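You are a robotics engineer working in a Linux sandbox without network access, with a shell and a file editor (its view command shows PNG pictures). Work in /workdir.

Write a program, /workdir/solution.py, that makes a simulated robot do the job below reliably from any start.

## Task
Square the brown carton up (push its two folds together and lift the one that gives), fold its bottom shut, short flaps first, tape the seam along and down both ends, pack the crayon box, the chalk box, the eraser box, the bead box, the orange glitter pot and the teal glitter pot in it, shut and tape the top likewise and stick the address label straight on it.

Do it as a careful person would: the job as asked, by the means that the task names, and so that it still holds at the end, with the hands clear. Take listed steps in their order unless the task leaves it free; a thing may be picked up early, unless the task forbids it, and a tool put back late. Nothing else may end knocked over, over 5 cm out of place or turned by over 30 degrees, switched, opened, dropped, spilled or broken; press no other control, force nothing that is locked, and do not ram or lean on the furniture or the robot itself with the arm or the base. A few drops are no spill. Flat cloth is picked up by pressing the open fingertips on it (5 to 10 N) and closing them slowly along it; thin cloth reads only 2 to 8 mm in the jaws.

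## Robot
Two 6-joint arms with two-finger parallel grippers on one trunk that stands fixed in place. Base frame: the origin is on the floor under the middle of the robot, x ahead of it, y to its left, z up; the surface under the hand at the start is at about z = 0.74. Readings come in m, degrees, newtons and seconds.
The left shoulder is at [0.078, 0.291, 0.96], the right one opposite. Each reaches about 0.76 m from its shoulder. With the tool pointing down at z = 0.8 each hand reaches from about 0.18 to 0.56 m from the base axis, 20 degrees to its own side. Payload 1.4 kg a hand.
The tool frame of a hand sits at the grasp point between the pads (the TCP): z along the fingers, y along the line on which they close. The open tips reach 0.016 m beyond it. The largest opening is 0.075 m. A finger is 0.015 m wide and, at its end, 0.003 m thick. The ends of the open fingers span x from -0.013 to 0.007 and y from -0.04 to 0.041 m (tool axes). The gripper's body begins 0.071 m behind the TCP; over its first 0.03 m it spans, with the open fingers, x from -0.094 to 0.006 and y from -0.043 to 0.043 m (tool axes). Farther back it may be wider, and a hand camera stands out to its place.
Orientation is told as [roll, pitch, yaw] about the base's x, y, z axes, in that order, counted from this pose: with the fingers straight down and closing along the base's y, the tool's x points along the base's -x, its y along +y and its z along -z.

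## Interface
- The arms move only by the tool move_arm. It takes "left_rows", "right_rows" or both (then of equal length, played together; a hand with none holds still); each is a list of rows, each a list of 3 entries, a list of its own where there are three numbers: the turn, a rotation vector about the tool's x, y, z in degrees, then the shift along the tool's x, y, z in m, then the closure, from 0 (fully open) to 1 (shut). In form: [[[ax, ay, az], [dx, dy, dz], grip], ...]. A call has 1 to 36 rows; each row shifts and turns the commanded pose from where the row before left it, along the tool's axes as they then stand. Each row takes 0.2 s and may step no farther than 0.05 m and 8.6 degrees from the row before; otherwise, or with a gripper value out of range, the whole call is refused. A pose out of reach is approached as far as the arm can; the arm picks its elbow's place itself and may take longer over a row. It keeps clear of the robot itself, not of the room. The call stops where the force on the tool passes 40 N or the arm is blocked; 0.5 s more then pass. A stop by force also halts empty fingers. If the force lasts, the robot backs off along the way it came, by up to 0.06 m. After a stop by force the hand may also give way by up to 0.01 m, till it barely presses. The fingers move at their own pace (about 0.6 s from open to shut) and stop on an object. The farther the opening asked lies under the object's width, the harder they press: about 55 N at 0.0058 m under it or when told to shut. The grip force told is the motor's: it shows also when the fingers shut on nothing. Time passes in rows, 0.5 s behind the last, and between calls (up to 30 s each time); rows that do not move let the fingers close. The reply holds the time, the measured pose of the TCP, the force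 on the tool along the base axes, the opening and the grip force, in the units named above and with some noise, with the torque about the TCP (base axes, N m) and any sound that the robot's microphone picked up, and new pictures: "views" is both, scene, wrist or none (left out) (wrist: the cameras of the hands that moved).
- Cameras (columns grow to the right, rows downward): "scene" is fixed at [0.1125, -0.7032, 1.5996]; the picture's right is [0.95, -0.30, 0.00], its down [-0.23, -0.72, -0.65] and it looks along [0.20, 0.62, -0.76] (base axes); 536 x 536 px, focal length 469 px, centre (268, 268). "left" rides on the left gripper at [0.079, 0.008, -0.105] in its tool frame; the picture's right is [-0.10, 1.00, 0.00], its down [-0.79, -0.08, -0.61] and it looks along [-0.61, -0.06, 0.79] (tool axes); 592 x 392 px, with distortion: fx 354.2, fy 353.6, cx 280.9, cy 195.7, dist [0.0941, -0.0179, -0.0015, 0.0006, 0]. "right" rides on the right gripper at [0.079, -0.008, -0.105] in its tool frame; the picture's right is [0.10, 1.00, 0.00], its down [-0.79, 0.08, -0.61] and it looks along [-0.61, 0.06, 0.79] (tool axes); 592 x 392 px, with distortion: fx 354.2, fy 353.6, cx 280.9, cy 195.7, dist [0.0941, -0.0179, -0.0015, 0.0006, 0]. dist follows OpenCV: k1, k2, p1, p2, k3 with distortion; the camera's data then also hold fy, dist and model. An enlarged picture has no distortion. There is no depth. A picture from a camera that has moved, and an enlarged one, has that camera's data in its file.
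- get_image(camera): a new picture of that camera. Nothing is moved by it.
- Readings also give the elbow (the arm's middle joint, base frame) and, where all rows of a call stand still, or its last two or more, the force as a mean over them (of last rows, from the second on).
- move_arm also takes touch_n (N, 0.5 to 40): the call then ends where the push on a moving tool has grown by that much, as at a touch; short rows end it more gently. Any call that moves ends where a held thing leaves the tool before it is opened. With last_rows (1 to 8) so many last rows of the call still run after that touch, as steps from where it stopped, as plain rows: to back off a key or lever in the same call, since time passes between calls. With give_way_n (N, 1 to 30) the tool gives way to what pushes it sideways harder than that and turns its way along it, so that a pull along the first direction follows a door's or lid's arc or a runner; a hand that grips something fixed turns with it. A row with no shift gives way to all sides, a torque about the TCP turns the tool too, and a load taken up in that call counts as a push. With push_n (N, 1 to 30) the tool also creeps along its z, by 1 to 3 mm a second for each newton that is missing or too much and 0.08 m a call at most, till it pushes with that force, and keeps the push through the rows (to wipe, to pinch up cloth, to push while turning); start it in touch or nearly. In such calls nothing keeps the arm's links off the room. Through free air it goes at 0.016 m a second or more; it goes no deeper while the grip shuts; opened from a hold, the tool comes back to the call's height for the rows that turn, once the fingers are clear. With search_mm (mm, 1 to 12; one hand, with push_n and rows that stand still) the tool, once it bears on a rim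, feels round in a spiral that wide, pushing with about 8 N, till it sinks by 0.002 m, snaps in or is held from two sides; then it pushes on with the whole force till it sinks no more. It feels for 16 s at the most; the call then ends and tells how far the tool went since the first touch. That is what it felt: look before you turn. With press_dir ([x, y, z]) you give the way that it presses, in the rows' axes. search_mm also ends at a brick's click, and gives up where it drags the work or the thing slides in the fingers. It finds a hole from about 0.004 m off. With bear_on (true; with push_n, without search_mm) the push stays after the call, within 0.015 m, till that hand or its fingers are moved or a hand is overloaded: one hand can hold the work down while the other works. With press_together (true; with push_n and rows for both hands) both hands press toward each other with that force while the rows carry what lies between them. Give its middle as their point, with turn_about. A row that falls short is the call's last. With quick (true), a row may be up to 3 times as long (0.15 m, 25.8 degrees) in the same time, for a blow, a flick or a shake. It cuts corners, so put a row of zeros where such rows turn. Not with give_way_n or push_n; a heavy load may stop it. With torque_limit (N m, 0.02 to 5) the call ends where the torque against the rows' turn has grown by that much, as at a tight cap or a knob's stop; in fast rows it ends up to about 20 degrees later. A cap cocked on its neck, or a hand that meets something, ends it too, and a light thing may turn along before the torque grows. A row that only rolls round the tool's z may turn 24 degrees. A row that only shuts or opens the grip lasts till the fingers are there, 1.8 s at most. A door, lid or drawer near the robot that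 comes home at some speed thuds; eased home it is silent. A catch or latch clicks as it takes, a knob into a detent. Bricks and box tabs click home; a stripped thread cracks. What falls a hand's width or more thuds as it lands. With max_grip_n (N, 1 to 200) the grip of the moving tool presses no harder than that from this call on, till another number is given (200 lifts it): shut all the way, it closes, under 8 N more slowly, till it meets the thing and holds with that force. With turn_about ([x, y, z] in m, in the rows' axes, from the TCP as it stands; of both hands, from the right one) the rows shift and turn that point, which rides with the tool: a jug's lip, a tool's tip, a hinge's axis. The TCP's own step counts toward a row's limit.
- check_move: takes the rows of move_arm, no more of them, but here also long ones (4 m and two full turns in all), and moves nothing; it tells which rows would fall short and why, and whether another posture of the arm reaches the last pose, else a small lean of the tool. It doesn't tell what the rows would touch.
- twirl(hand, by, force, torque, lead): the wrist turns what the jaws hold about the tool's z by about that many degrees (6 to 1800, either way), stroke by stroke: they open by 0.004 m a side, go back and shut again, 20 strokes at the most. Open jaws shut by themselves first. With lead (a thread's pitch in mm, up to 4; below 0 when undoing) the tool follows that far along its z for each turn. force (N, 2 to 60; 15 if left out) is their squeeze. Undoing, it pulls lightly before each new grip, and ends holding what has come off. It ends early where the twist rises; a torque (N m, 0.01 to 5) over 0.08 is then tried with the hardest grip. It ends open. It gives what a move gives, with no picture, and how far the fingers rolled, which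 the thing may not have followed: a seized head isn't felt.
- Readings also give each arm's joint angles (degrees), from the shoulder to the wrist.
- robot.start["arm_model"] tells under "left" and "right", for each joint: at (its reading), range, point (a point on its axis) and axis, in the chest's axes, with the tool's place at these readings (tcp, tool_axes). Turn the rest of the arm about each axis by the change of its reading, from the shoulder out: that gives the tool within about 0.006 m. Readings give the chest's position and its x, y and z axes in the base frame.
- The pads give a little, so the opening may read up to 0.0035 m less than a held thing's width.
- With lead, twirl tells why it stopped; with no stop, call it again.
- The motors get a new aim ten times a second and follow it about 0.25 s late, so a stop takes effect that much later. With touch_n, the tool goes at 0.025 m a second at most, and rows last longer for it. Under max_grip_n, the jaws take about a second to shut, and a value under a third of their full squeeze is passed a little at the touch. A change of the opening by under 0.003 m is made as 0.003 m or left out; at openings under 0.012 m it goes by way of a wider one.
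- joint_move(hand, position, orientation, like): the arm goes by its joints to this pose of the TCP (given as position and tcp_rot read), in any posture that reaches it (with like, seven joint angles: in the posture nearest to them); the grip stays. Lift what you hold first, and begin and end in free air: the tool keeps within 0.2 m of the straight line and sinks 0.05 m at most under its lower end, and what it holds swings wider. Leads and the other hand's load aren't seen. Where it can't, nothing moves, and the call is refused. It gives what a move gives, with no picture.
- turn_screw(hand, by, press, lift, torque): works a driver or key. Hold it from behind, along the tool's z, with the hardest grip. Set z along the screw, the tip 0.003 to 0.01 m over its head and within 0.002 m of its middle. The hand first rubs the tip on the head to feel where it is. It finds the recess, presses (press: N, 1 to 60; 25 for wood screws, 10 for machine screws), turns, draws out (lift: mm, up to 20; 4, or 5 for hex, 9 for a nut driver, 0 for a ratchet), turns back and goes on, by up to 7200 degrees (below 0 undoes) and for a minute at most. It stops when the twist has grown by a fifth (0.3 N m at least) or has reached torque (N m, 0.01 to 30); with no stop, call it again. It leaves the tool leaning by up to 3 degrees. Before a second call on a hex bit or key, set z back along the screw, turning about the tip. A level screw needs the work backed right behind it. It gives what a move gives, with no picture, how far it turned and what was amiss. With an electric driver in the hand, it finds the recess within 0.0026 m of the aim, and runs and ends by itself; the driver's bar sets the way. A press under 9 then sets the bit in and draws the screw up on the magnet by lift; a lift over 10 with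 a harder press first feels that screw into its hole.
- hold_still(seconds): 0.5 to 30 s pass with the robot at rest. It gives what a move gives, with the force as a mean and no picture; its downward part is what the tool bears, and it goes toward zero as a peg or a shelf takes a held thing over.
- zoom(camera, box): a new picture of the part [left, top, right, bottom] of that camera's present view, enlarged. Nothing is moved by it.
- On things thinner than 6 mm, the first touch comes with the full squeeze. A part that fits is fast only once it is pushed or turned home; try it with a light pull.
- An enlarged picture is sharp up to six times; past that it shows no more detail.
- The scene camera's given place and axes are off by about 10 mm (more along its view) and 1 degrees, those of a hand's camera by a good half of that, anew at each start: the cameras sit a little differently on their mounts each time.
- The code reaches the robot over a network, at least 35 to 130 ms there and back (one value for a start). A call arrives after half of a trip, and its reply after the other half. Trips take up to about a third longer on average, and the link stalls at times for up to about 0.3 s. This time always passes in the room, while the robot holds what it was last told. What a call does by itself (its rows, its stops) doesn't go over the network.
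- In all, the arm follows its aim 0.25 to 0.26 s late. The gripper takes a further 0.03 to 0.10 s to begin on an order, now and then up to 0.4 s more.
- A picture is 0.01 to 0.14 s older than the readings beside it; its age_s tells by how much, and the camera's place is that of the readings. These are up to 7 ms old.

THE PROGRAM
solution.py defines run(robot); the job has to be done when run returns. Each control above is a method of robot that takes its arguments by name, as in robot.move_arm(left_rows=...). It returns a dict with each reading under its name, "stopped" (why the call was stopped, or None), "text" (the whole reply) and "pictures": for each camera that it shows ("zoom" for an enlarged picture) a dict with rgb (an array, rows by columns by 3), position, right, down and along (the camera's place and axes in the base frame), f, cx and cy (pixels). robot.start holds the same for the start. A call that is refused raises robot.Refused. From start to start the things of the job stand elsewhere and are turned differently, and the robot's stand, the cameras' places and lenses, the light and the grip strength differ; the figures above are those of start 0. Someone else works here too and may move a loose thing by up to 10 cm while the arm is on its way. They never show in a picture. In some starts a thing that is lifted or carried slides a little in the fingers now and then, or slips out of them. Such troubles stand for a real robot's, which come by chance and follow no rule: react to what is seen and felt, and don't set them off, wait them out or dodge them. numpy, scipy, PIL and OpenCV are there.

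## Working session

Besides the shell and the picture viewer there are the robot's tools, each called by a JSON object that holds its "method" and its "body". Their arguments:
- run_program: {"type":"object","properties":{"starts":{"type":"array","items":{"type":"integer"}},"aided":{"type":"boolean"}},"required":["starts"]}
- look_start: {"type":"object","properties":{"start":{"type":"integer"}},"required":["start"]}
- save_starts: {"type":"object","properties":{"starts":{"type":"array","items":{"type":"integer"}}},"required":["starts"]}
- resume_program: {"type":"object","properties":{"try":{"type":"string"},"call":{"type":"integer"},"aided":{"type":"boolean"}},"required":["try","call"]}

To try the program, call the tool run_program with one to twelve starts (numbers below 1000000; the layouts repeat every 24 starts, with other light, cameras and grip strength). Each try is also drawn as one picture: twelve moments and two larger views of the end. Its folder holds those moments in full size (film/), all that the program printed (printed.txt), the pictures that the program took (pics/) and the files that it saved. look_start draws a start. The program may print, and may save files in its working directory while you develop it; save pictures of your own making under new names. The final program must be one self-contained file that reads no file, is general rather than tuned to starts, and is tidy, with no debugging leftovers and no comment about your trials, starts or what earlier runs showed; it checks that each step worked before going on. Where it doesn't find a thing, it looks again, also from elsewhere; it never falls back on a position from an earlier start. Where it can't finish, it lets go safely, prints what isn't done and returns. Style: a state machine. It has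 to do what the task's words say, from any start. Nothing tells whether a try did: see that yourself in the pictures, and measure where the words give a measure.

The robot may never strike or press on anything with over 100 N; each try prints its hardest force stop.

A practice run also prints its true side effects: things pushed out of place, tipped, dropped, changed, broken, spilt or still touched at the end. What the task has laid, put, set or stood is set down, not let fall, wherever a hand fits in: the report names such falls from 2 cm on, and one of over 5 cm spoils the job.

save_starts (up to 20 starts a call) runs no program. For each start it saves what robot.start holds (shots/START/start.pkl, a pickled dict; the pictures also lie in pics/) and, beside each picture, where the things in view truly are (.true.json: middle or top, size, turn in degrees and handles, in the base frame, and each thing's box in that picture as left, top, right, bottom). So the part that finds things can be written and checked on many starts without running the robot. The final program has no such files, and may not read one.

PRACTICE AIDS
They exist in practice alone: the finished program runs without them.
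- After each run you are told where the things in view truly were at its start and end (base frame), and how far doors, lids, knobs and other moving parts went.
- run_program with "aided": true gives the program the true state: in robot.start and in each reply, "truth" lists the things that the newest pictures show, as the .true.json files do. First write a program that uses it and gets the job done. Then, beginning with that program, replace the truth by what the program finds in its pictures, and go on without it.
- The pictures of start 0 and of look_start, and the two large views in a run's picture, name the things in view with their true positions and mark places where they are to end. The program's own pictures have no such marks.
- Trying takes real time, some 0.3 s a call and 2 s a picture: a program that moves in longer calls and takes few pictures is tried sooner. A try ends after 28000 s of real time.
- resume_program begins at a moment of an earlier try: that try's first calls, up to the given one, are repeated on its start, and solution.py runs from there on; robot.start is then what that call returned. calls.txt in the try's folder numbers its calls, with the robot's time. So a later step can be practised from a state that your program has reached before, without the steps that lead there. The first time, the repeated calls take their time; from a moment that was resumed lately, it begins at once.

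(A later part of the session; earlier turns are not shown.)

View /workdir/tmp/m.png

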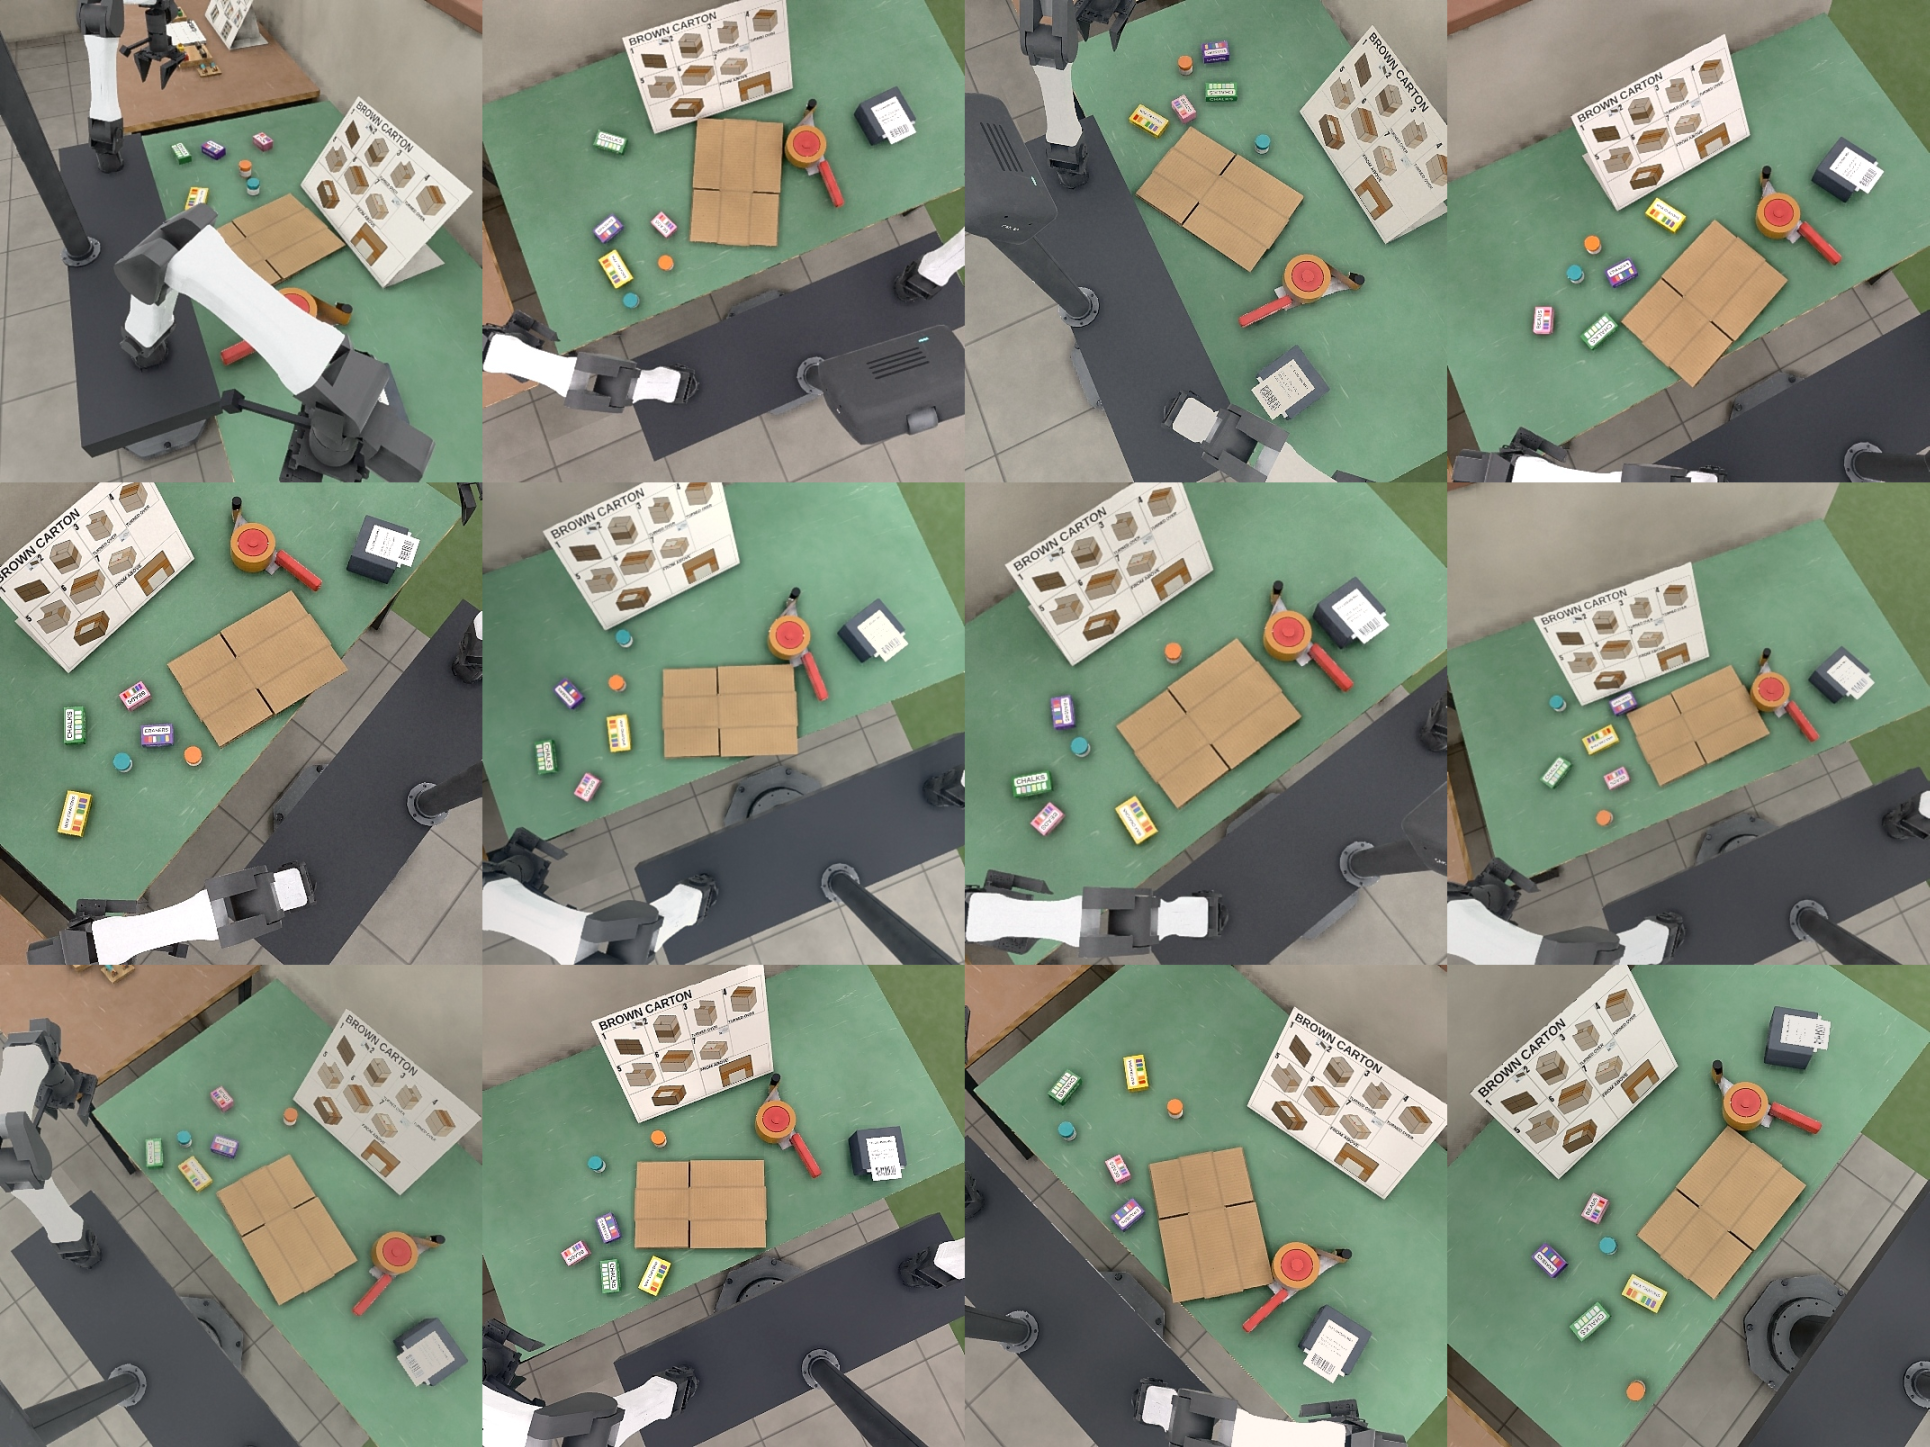

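```bash
cd /workdir && for r in 035_start14 047_start14 072_start14 075_start14 076_start14 079_start14 080_start14 089_start14; do echo $r $(ls runs/$r/s0*.jpg | xargs -n1 basename | sed 's/.jpg//' | tr '\n' ' '); done; ls runs/072_start14/pics | head; cat runs/072_start14/pics/$(ls runs/072_start14/pics | grep json | head -1) | head -c 900
```

```text
035_start14 s0086_135 s0089_lying s0095_before s0097_in s0099_shut s0101_0.35 s0103_0.7 s0105_0.9 s0107_1 s0110_free
047_start14 s0125_start s0134_put s0145_shorts
072_start14 s0152_gun s0153_start s0168_leaned s0180_creased s0192_near s0198_fork s0210_toe s0212_foot s0215_33 s0218_68 s0226_pinned s0231_leaned s0238_both s0240_shut
075_start14 s0192_near s0209_toe s0211_foot s0216_68 s0222_on s0224_out s0227_pinned s0233_leaned s0239_both s0241_shut s0264_begun s0269_hold s0285_cut s0296_taped s0306_clamped1 s0308_half1 s0310_down1 s0312_free1 s0318_clamped2 s0320_half2 s0322_down2 s0324_free2 s0327_upright
076_start14 s0264_begun s0271_hold s0284_lean40 s0286_lean30 s0288_lean20 s0290_cut s0301_taped s0303_endleft s0306_endright s0315_0 s0317_15 s0319_32 s0321_54 s0323_54 s0325_64 s0327_76 s0329_88 s0331_98 s0333_108 s0335_120 s0337_140 s0339_160 s0341_180 s0343_free s0346_upright
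079_start14 s0369_done s0392_done s0415_done s0438_done s0460_done s0481_aside s0504_done
080_start14 s0506_start s0513_leaned s0524_near s0541_toe s0543_foot s0548_68 s0554_on s0556_out s0559_pinned s0565_leaned s0571_both s0573_shut s0596_begun s0616_cut s0627_taped
089_start14 s0634_taken s0641_laid s0653_stuck s0674_done s0678_side s0696_end
193_zoom.json
193_zoom.png
194_zoom.json
194_zoom.png
212_zoom.json
212_zoom.png
225_zoom.json
225_zoom.png
238_zoom.json
238_zoom.png
{"position": [0.1898, 0.1975, 1.8525], "right": [-0.2105, -0.9776, 0.0], "down": [-0.936, 0.2016, -0.2885], "along": [0.2821, -0.0607, -0.9575], "f": 1404.4, "cx": -321.0, "cy": 195.8, "age_s": 0.113}
```

```bash
cd /workdir && python3 dev/mont.py tmp/m.png 4 0.85 runs/035_start14/s0089_lying.jpg runs/035_start14/s0110_free.jpg runs/072_start14/s0153_start.jpg runs/072_start14/s0168_leaned.jpg runs/072_start14/s0180_creased.jpg runs/075_start14/s0241_shut.jpg runs/076_start14/s0301_taped.jpg runs/076_start14/s0346_upright.jpg runs/079_start14/s0504_done.jpg runs/080_start14/s0513_leaned.jpg runs/080_start14/s0627_taped.jpg runs/089_start14/s0674_done.jpg
```

```text
(no output)
```

View /workdir/tmp/m.png

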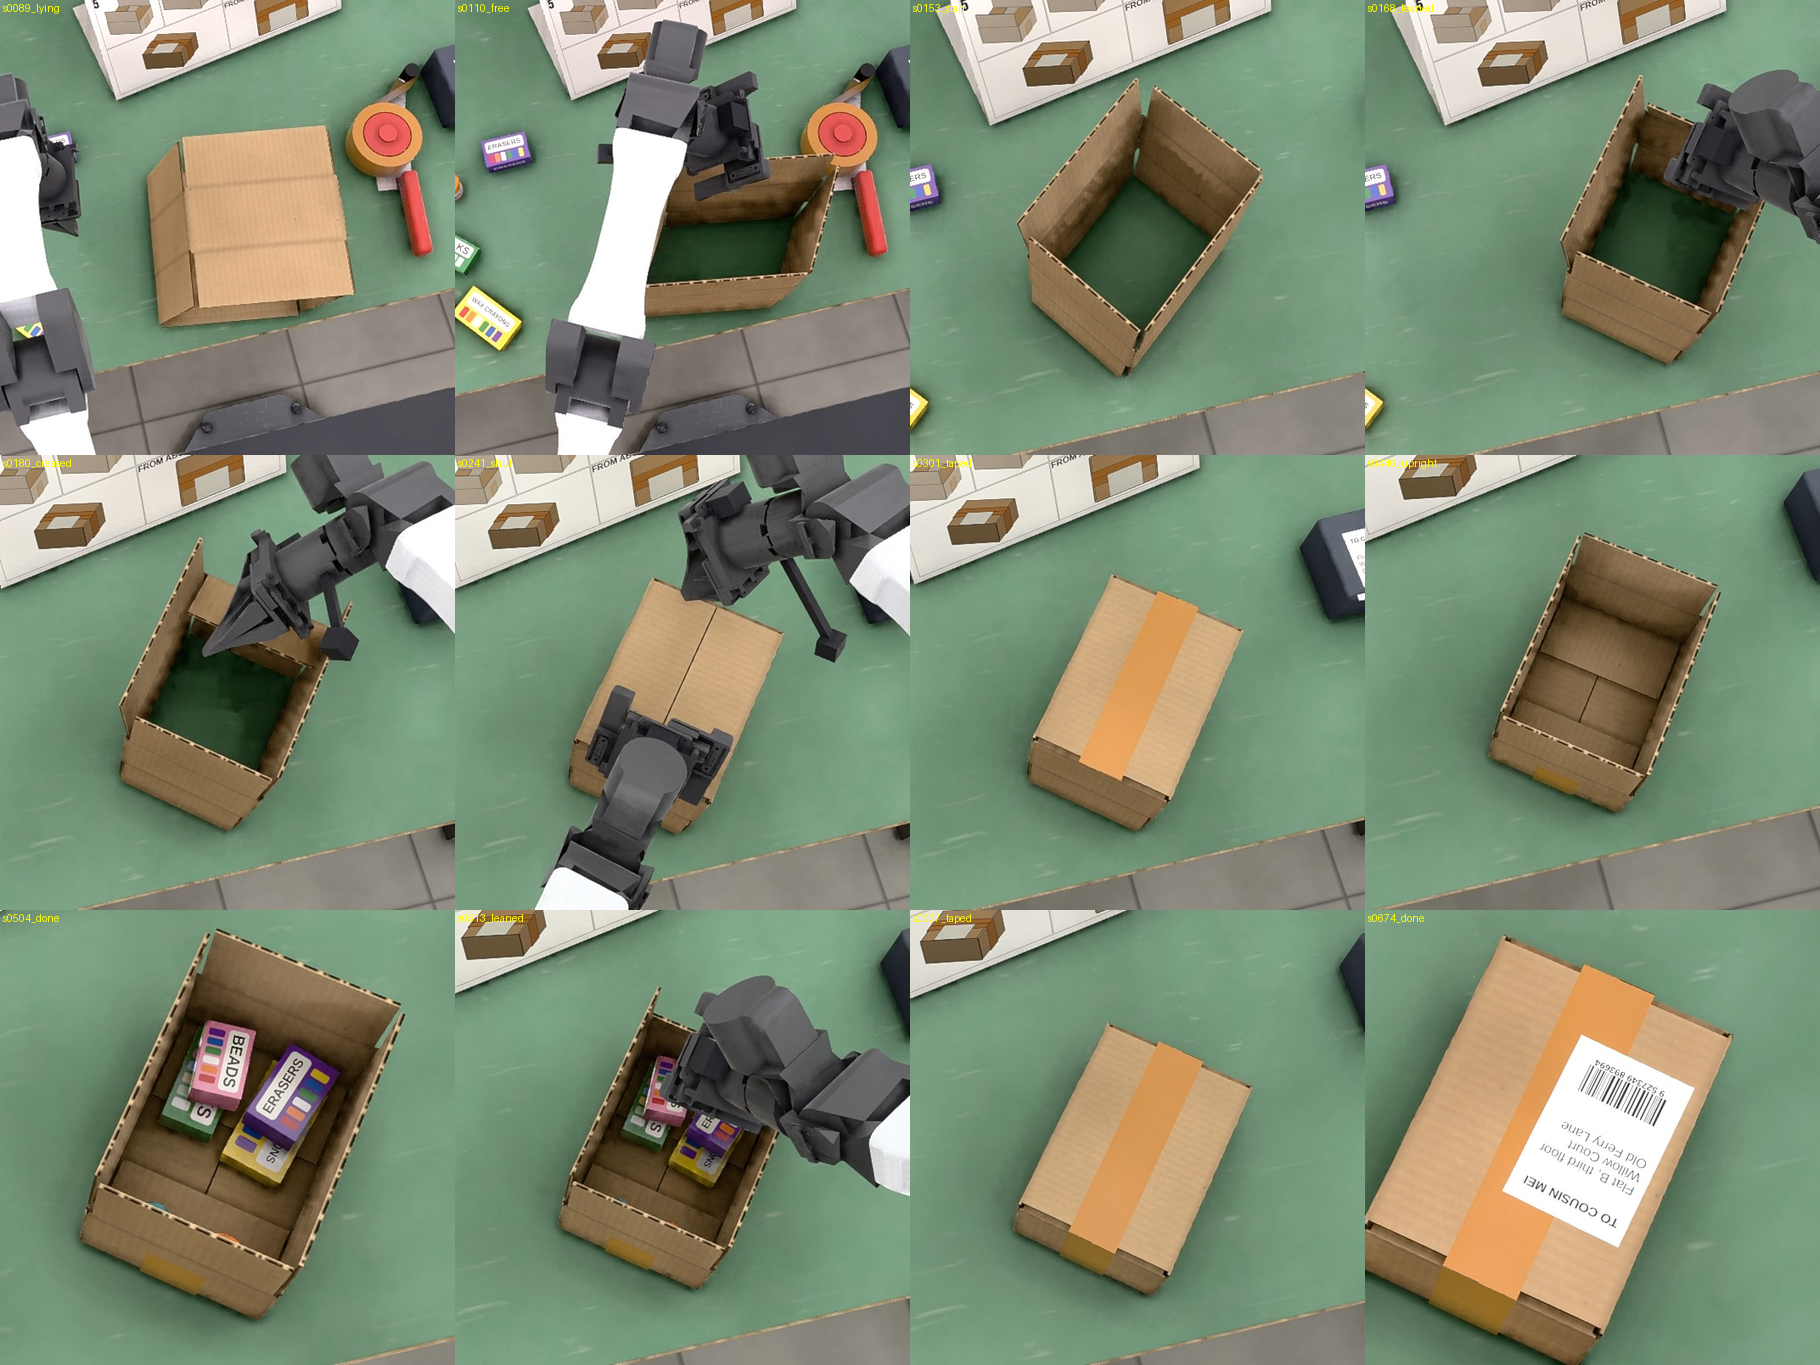

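```bash
cd /workdir/dev && python3 - <<'E'
from data import *
def aimed(c,p,r,n=160):
    R=axes(p-c.pose.p,x=c.pose.R[:,0]); u=(np.arange(n)-n/2+.5)/(n/2)*r/norm(p-c.pose.p)
    rays=np.stack([*np.meshgrid(u,u),np.ones((n,n))],-1); px=c.project(c.pose.p+rays@R.T)
    return c.sample(px),c.shows(px).mean()
ims=[]
for n in (0,2,5,7,8,9):
    L=[load(f) for f in sorted(glob.glob('/workdir/runs/090_start%d/d*_z*.pkl'%n))]; T=truth(n); T.update(L[-1][1]['truth'])
    for name,r in [(g,.07) for g in GOODS]+[('red tape gun',.18),('address label',.12)]:
        o=[aimed(c,vec(*T[name]['centre']),r,220) for c,d in L]; ims.append(max(o,key=lambda a:a[1])[0])
save('m.png',ims,8)
print({k:(v.get('centre'),v.get('size'),v.get('yaw')) for k,v in T.items() if 'carton' not in k})
E
```

```text
Traceback (most recent call last):
  File "<stdin>", line 10, in <module>
KeyError: 'red tape gun'
```

View /workdir/tmp/m.png

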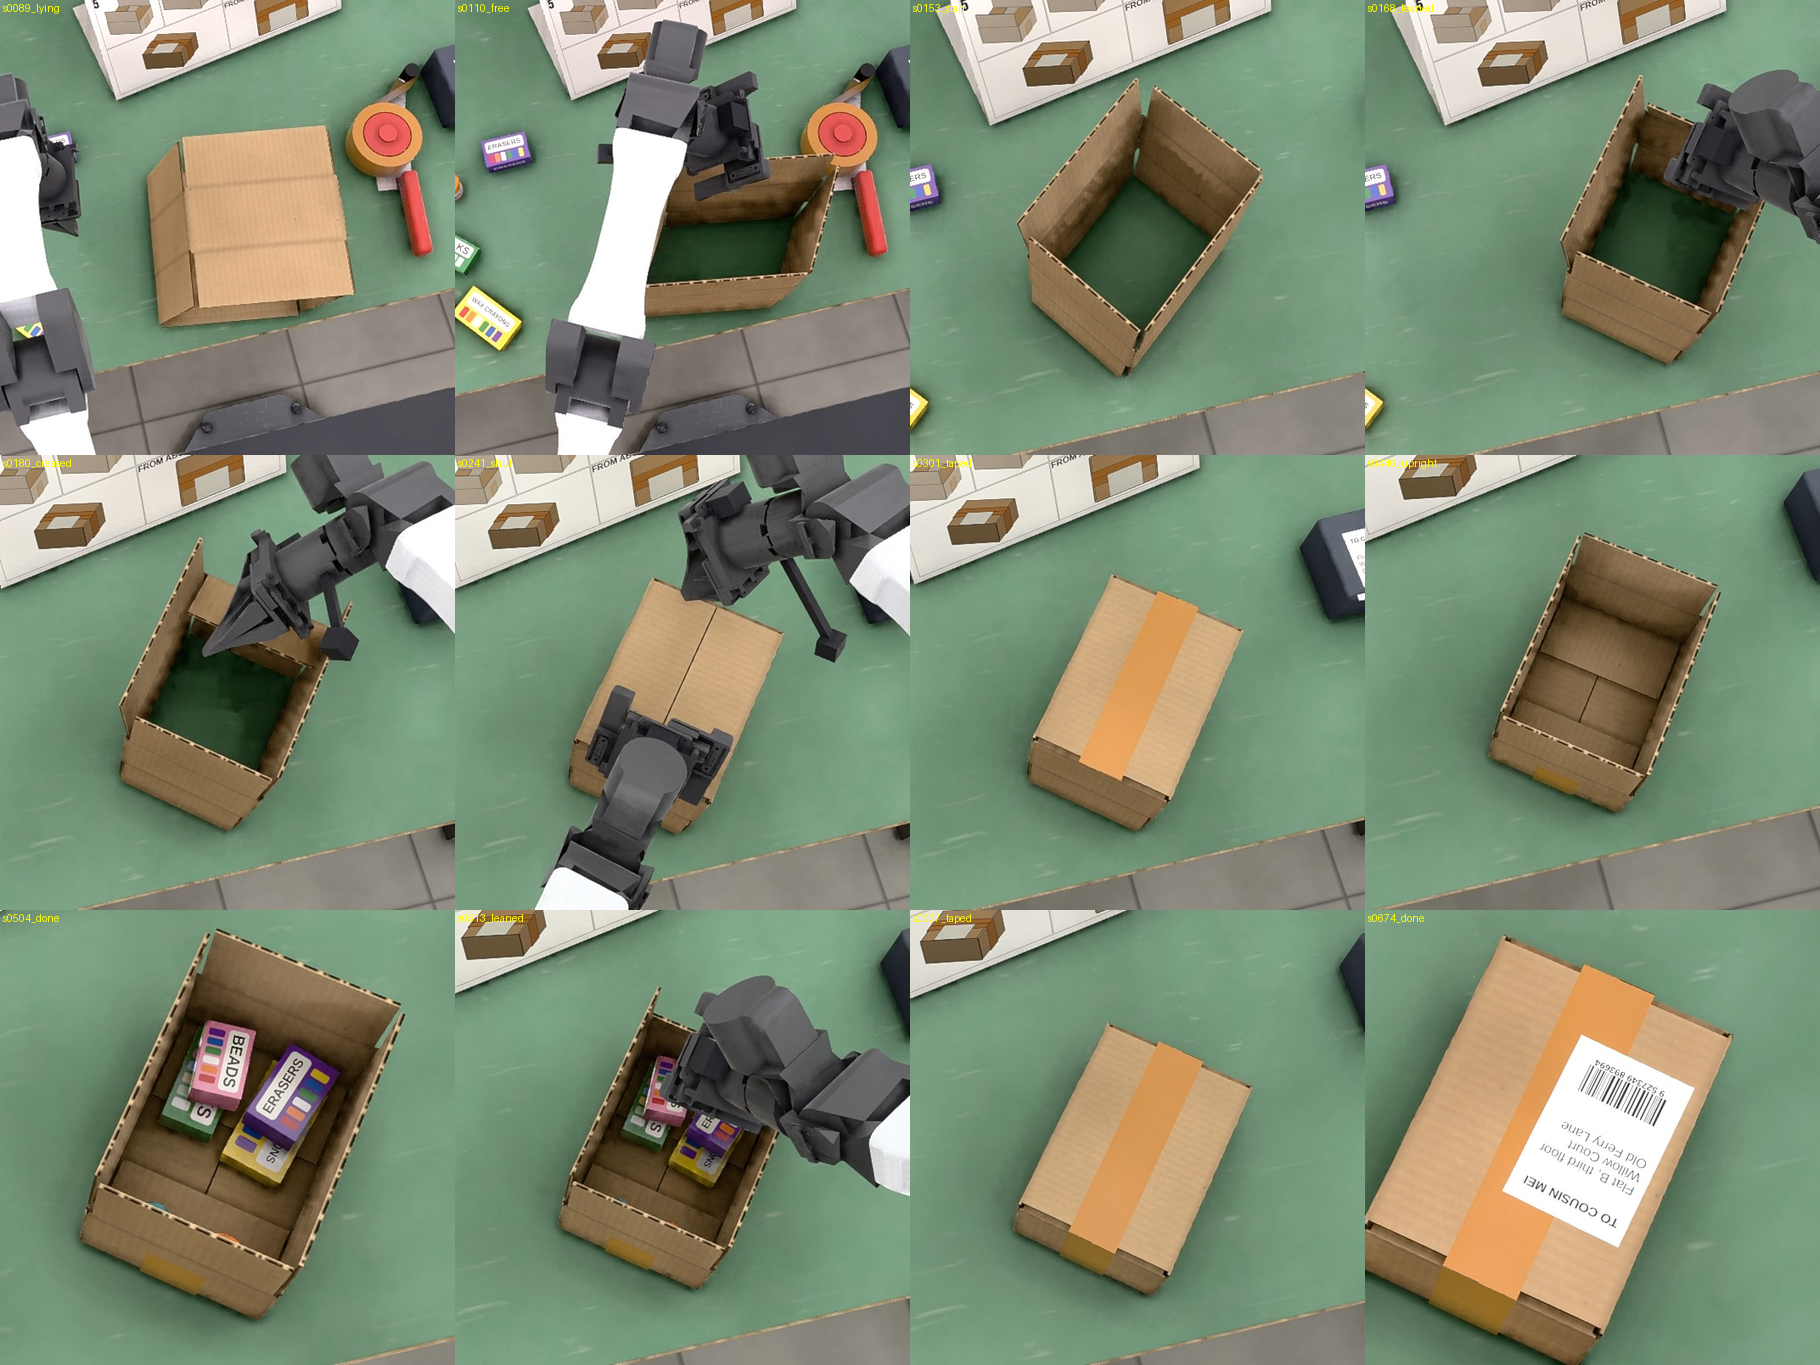

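```bash
cd /workdir/dev && cat >> data.py <<'E'
def aimed(c,p,r,n=160):
    R=axes(p-c.pose.p,x=c.pose.R[:,0]); u=(np.arange(n)-n/2+.5)/(n/2)*r/norm(p-c.pose.p)
    rays=np.stack([*np.meshgrid(u,u),np.ones((n,n))],-1); px=c.project(c.pose.p+rays@R.T)
    return c.sample(px),c.shows(px).mean()
E
rm ../tmp/m.png; python3 - <<'E'
from data import *
ims=[]
for n in (2,5,7,8,9):
    L=[load(f) for f in sorted(glob.glob('/workdir/runs/090_start%d/d*_z*.pkl'%n))]; T=truth(n); T.update(L[-1][1]['truth'])
    for name,r in [(g,.07) for g in GOODS]+[('red tape gun',.18),('address label',.12)]:
        o=[aimed(c,vec(*T[name]['centre']),r,220) for c,d in L]; ims.append(max(o,key=lambda a:a[1])[0])
save('m.png',ims,8)
print({k:(v.get('centre'),v.get('size'),v.get('yaw')) for k,v in T.items() if 'carton' not in k and k not in GOODS})
E
```

```text
Traceback (most recent call last):
  File "<stdin>", line 6, in <module>
KeyError: 'red tape gun'
```

View /workdir/tmp/m.png

```text
The path /workdir/tmp/m.png does not exist. Please provide a valid path.
```

```bash
cd /workdir/dev && python3 - <<'E'
from data import *
ims=[]
for n in (2,5,7,8,9):
    L=[load(f) for f in sorted(glob.glob('/workdir/runs/090_start%d/d*_z*.pkl'%n))]; T=truth(n); T.update(L[-1][1]['truth'])
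    print(n,[k for k in T if 'carton' not in k and k not in GOODS])
    gun=[k for k in T if 'gun' in k]
    for name,r in [(g,.07) for g in GOODS]+[(gun[0] if gun else 'crayon box',.18),('address label',.12)]:
        o=[aimed(c,vec(*T[name]['centre']),r,220) for c,d in L]; ims.append(max(o,key=lambda a:a[1])[0])
save('m.png',ims,8)
print({k:(v.get('centre'),v.get('size'),v.get('yaw')) for k,v in T.items() if 'carton' not in k and k not in GOODS})
E
```

```text
2 ['address label', 'red tape gun', 'label feeder']
5 ['address label', 'label feeder']
7 ['address label', 'red tape gun', 'label feeder']
8 ['address label', 'label feeder']
9 ['address label', 'label feeder']
{'address label': ([0.345, -0.392, 0.815], [0.076, 0.114, 0.0], -108.0), 'label feeder': ([0.37, -0.4, 0.777], [0.12, 0.118, 0.075], -108.0)}
```

View /workdir/tmp/m.png

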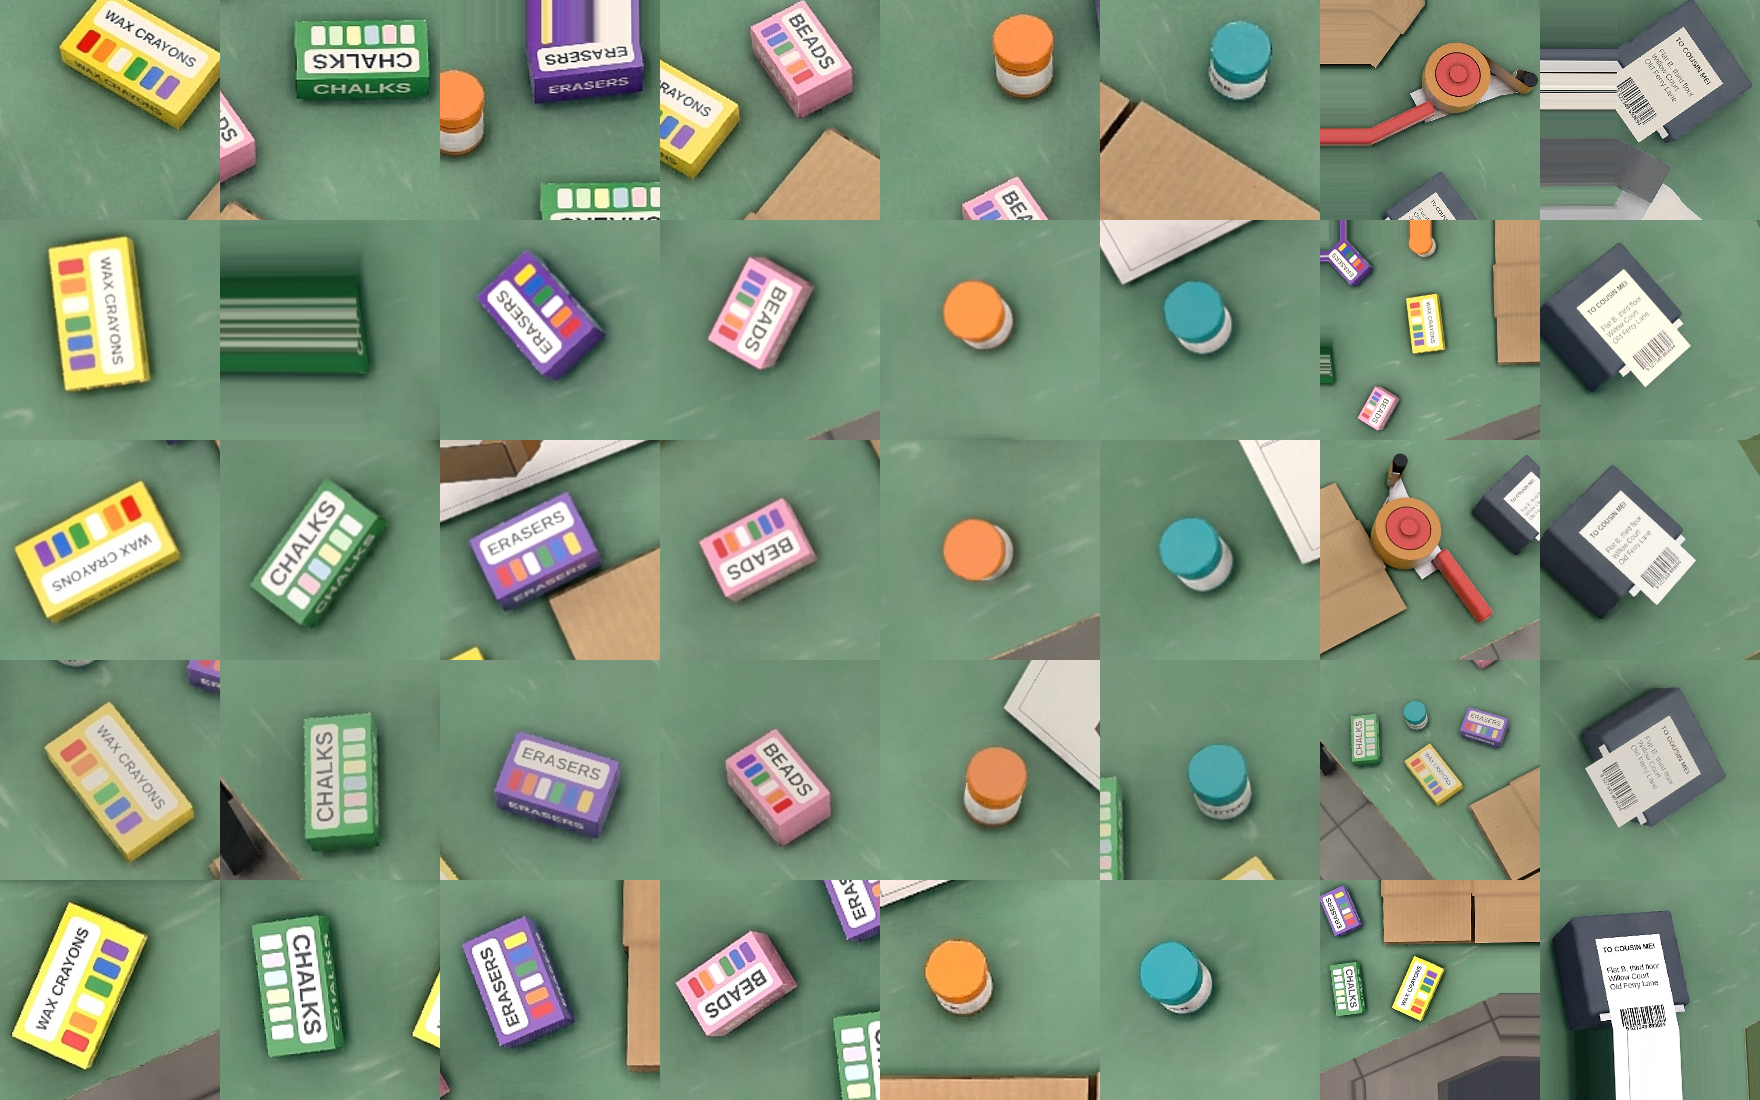

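```bash
cd /workdir/dev && cat >> data.py <<'E'
def scene_set(n,run='090'):
    """calibrated scene pictures of a dumped start, and its truth"""
    f='/workdir/tmp/set%d.pkl'%n
    L={g.split('_',2)[-1][:-4].split('/')[-1].split('_',1)[1]:load(g) for g in sorted(glob.glob('/workdir/runs/%s_start%d/d*.pkl'%(run,n)))}
    T=truth(n); T.update(L['full'][1]['truth']); t=T['brown carton']; flat=level(*t['centre'][:2],TABLE,t['yaw'])@level(.0732,0,0,0)
    cams={k:c for k,(c,d) in L.items()}; c=cams['z45_5']; e=aligned_on_flat(c,flat)
    err=lambda x: BASE.turned(from_rotvec(x[3:6]),c.pose.p).shifted(.01*x[:3])
    fl=lambda x: flat@level(0,0,0,.3*x[6])
    x=np.zeros(7) if e is None else least_squares(lambda x: np.r_[np.arcsinh(.5*edge_misfit(c.placed(err(x)@c.pose),e,fl(x)))/2.5,x],np.zeros(7)).x
    return {k:v.placed(err(x)@v.pose) for k,v in cams.items()},T,x
E
python3 - <<'E'
from data import *
S={}
for n in range(12):
    cams,T,x=scene_set(n); print(n,np.round(x,1),np.round(cams['full'].pose.p,2),cams['full'].f[0])
    for name,g in GOODS.items():
        if name not in T: continue
        P=level(*T[name]['centre'][:2],TABLE,T[name]['yaw']); a=g.size
        pts=P@(np.array([vec(cos(t)*.012,sin(t)*.012,a[2]) for t in range(0,360,10)]) if is_round(g) else np.array([vec(x,s*(a[1]/2-.003),a[2]) for x in np.linspace(-a[0]/2+.003,a[0]/2-.003,18) for s in (1,-1)]))
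        for k,c in cams.items():
            px=c.project(pts)
            if k!='full' and c.shows(px).all(): S.setdefault(name,[]).append([np.median(v) for v in hsv(c.sample(px))]); break
    c=cams['z45_5']; t=is_table(c.rgb); S.setdefault('table',[]).append([np.percentile(v[t],p) for v in hsv(c.rgb) for p in (2,98)])
for k,v in S.items(): v=np.array(v); print(k,len(v),np.round(v.min(0),2),np.round(v.max(0),2))
E
```

```text
Traceback (most recent call last):
  File "<stdin>", line 4, in <module>
  File "/workdir/dev/data.py", line 23, in scene_set
    L={g.split('_',2)[-1][:-4].split('/')[-1].split('_',1)[1]:load(g) for g in sorted(glob.glob('/workdir/runs/%s_start%d/d*.pkl'%(run,n)))}
       ~~~~~~~~~~~~~~~~~~~~~~~~~~~~~~~~~~~~~~~~~~~~~~~~~~~^^^
IndexError: list index out of range
```

```bash
cd /workdir/dev && sed -i "s|L={g.split('_',2)\[-1\]\[:-4\].split('/')\[-1\].split('_',1)\[1\]:load(g)|L={g.split('/')[-1][6:-4]:load(g)|" data.py && cat > t20.py <<'E'
from data import *
S={}
for n in range(12):
    cams,T,x=scene_set(n); print(n,np.round(x,1),np.round(cams['full'].pose.p,2),cams['full'].f[0])
    for name,g in GOODS.items():
        if name not in T: continue
        P=level(*T[name]['centre'][:2],TABLE,T[name]['yaw']); a=g.size
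        pts=P@(np.array([vec(cos(t)*.012,sin(t)*.012,a[2]) for t in range(0,360,10)]) if is_round(g) else np.array([vec(x,s*(a[1]/2-.003),a[2]) for x in np.linspace(-a[0]/2+.003,a[0]/2-.003,18) for s in (1,-1)]))
        for k,c in cams.items():
            px=c.project(pts)
            if k!='full' and c.shows(px).all(): S.setdefault(name,[]).append([np.median(v) for v in hsv(c.sample(px))]); break
    c=cams['z45_5']; t=is_table(c.rgb); S.setdefault('table',[]).append([np.percentile(v[t],p) for v in hsv(c.rgb) for p in (2,98)])
for k,v in S.items(): v=np.array(v); print(k,len(v),np.round(v.min(0),2),np.round(v.max(0),2))
E
python3 t20.py; python3 - <<'E'
from data import *
for n in range(12,24):
    p=FakeRobot(n).start['pictures']['scene']; print(n,np.round(p['position'],2),p['f'],p['rgb'].shape,end=' | ')
E
```

```text
12 [0.1  0.17 1.84] 468.0 (536, 536, 3) | 13 [0.17 0.2  1.81] 457.2 (536, 536, 3) | 14 [0.19 0.2  1.85] 437.6 (536, 536, 3) | 15 [0.15 0.07 1.86] 421.3 (536, 536, 3) | 16 [0.22 0.24 1.85] 439.1 (536, 536, 3) | 17 [0.23 0.34 2.22] 653.0 (536, 536, 3) | 18 [0.3  0.15 1.91] 416.3 (536, 536, 3) | 19 [0.04 0.38 2.12] 736.3 (536, 536, 3) | 20 [0.3  0.16 1.87] 479.9 (536, 536, 3) | 21 [ 0.3  -0.54  1.67] 428.3 (536, 536, 3) | 22 [ 0.   -1.8   2.21] 736.3 (536, 536, 3) | 23 [0.1  0.2  2.19] 601.5 (536, 536, 3) | Traceback (most recent call last):
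  File "/workdir/dev/t20.py", line 4, in <module>
    cams,T,x=scene_set(n); print(n,np.round(x,1),np.round(cams['full'].pose.p,2),cams['full'].f[0])
             ~~~~~~~~~^^^
  File "/workdir/dev/data.py", line 24, in scene_set
    T=truth(n); T.update(L['full'][1]['truth']); t=T['brown carton']; flat=level(*t['centre'][:2],TABLE,t['yaw'])@level(.0732,0,0,0)
                                                   ~^^^^^^^^^^^^^^^^
KeyError: 'brown carton'
```

```bash
cd /workdir/dev && cat >> off.py <<'E'
def flat_truth(T):
    if 'brown carton' in T: t=T['brown carton']; return level(*t['centre'][:2],TABLE,t['yaw'])@level(.0732,0,0,0)
    t=T['brown carton back wall']; return level(*t['centre'][:2],TABLE,heading(t['axis'])+90)@level(-.0765,0,0,0)
E
sed -i "s|t=T\['brown carton'\]; flat=level(\*t\['centre'\]\[:2\],TABLE,t\['yaw'\])@level(.0732,0,0,0)|flat=flat_truth(T)|" data.py; python3 - <<'E'
from data import *
T=truth(14); a=flat_truth(T); del T['brown carton']; b=flat_truth(T); print(a.p,a.yaw,b.p,b.yaw)
E
python3 t20.py
```

```text
[0.449 0.038 0.74 ] -96.99999999987931 [0.449 0.039 0.74 ] -96.91122711890408
0 [-0.1 -0.2  0.1  0.3  0.1 -0.6  0.2] [ 0.11 -0.71  1.6 ] 469.3
1 [-0.  -0.1 -1.   0.   0.7  0.1 -0.1] [0.12 0.18 2.21] 606.2
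2 [-0.3 -0.1 -0.2 -0.7  0.8  0.6 -0.1] [ 0.09 -0.38  2.13] 662.1
3 [0. 0. 0. 0. 0. 0. 0.] [0.15 0.3  2.16] 651.2
4 [-0.3 -0.3 -0.8  0.1  1.2  0.4 -0.2] [0.15 0.4  2.15] 703.2
5 [-0.3  0.1  0.7 -0.3  0.5 -0.2  0. ] [0.29 0.17 1.87] 471.8
6 [-0.2 -0.2  0.2 -0.7  0.2 -0.2  0. ] [0.11 0.3  2.15] 705.2
7 [-0.2 -0.1 -0.1 -0.1  0.1 -0.7  0.2] [0.25 0.18 1.82] 421.0
8 [-0.2  0.   1.   0.2 -0.2  0.3 -0.1] [ 0.23 -0.08  1.91] 484.5
9 [-0.  -0.4 -1.  -0.5  0.5 -0.2  0. ] [0.26 0.13 1.81] 437.0
10 [-0.3 -0.2  0.3 -0.4  0.4 -0.6  0.2] [ 0.19 -0.33  2.17] 671.7
11 [ 0.4  0.2  0.8 -0.4 -0.7  0.1  0. ] [0.43 0.17 1.84] 516.8
crayon box 11 [ 46.4    0.21 124.77] [ 90.81   0.61 253.63]
chalk box 11 [124.21   0.24 121.09] [133.71   0.48 180.08]
eraser box 12 [130.91   0.24 138.5 ] [271.32   0.49 201.32]
bead box 12 [126.39   0.17 129.92] [345.69   0.3  253.76]
orange glitter pot 12 [ 21.41   0.25 141.8 ] [130.91   0.74 255.  ]
teal glitter pot 12 [130.97   0.24 148.85] [186.43   0.62 188.69]
table 12 [114.29 135.79   0.19   0.26  77.   159.  ] [124.62 140.87   0.2    0.35  97.   170.  ]
```

```bash
cd /workdir/dev && sed -i "s|e=aligned_on_flat(c,flat)|e=aligned_on_flat(c,flat) or aligned_on_flat(c,flat,70)|" data.py && sed -i 's/for k,v in S.items():.*/for k,v in S.items(): v=np.array(v); print(k,len(v),*[np.round(np.sort(c),2) for c in v.T[:3]],sep="\\n   ") if k!="table" else 0/' t20.py && python3 t20.py | tail -n +4 | grep -v '^[4-9] \|^1[01] '
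```

```text
3 [ 0.5  0.1  0.4 -0.  -1.5  0.2  0. ] [0.15 0.3  2.16] 651.2
crayon box
   11
   [46.4  47.19 50.01 51.57 52.1  52.75 54.41 55.71 59.15 59.38 71.54]
   [0.45 0.48 0.49 0.5  0.52 0.54 0.54 0.55 0.56 0.6  0.61]
   [124.77 220.31 234.16 250.25 252.01 252.73 252.78 252.91 253.07 253.63 253.94]
chalk box
   11
   [124.21 125.   125.49 126.25 126.38 126.49 126.81 128.33 128.33 128.9  129.22]
   [0.24 0.27 0.3  0.31 0.31 0.33 0.34 0.37 0.38 0.46 0.48]
   [121.09 146.26 150.3  158.94 165.03 167.29 167.3  175.39 176.04 176.52 180.08]
eraser box
   12
   [136.91 258.4  261.   265.47 266.89 267.64 267.83 268.13 270.08 270.24 271.26 271.32]
   [0.24 0.32 0.34 0.34 0.37 0.39 0.39 0.4  0.4  0.41 0.49 0.53]
   [158.83 164.91 168.95 176.27 177.38 178.75 181.14 184.4  187.79 192.56 199.35 201.32]
bead box
   12
   [126.39 331.11 332.3  334.84 335.18 337.32 337.82 337.96 341.18 341.6  343.16 345.69]
   [0.17 0.2  0.22 0.23 0.23 0.24 0.24 0.25 0.26 0.27 0.28 0.3 ]
   [129.92 147.45 214.27 237.74 246.95 248.28 248.44 249.17 249.36 249.51 250.95 253.76]
orange glitter pot
   12
   [21.41 21.49 23.39 23.62 24.18 24.63 26.14 27.02 28.27 29.08 29.73 30.65]
   [0.6  0.63 0.66 0.66 0.68 0.69 0.7  0.71 0.72 0.74 0.74 0.76]
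   [231.02 238.34 251.34 253.97 254.08 254.11 254.47 254.64 254.69 254.74 254.93 255.  ]
teal glitter pot
   12
   [181.67 183.09 183.11 183.47 183.56 183.83 184.29 184.33 184.88 185.06 185.59 186.43]
   [0.53 0.53 0.55 0.55 0.56 0.57 0.57 0.57 0.59 0.6  0.61 0.62]
   [168.98 170.27 174.73 174.96 174.98 175.49 176.75 178.32 181.06 182.24 183.89 188.69]
```

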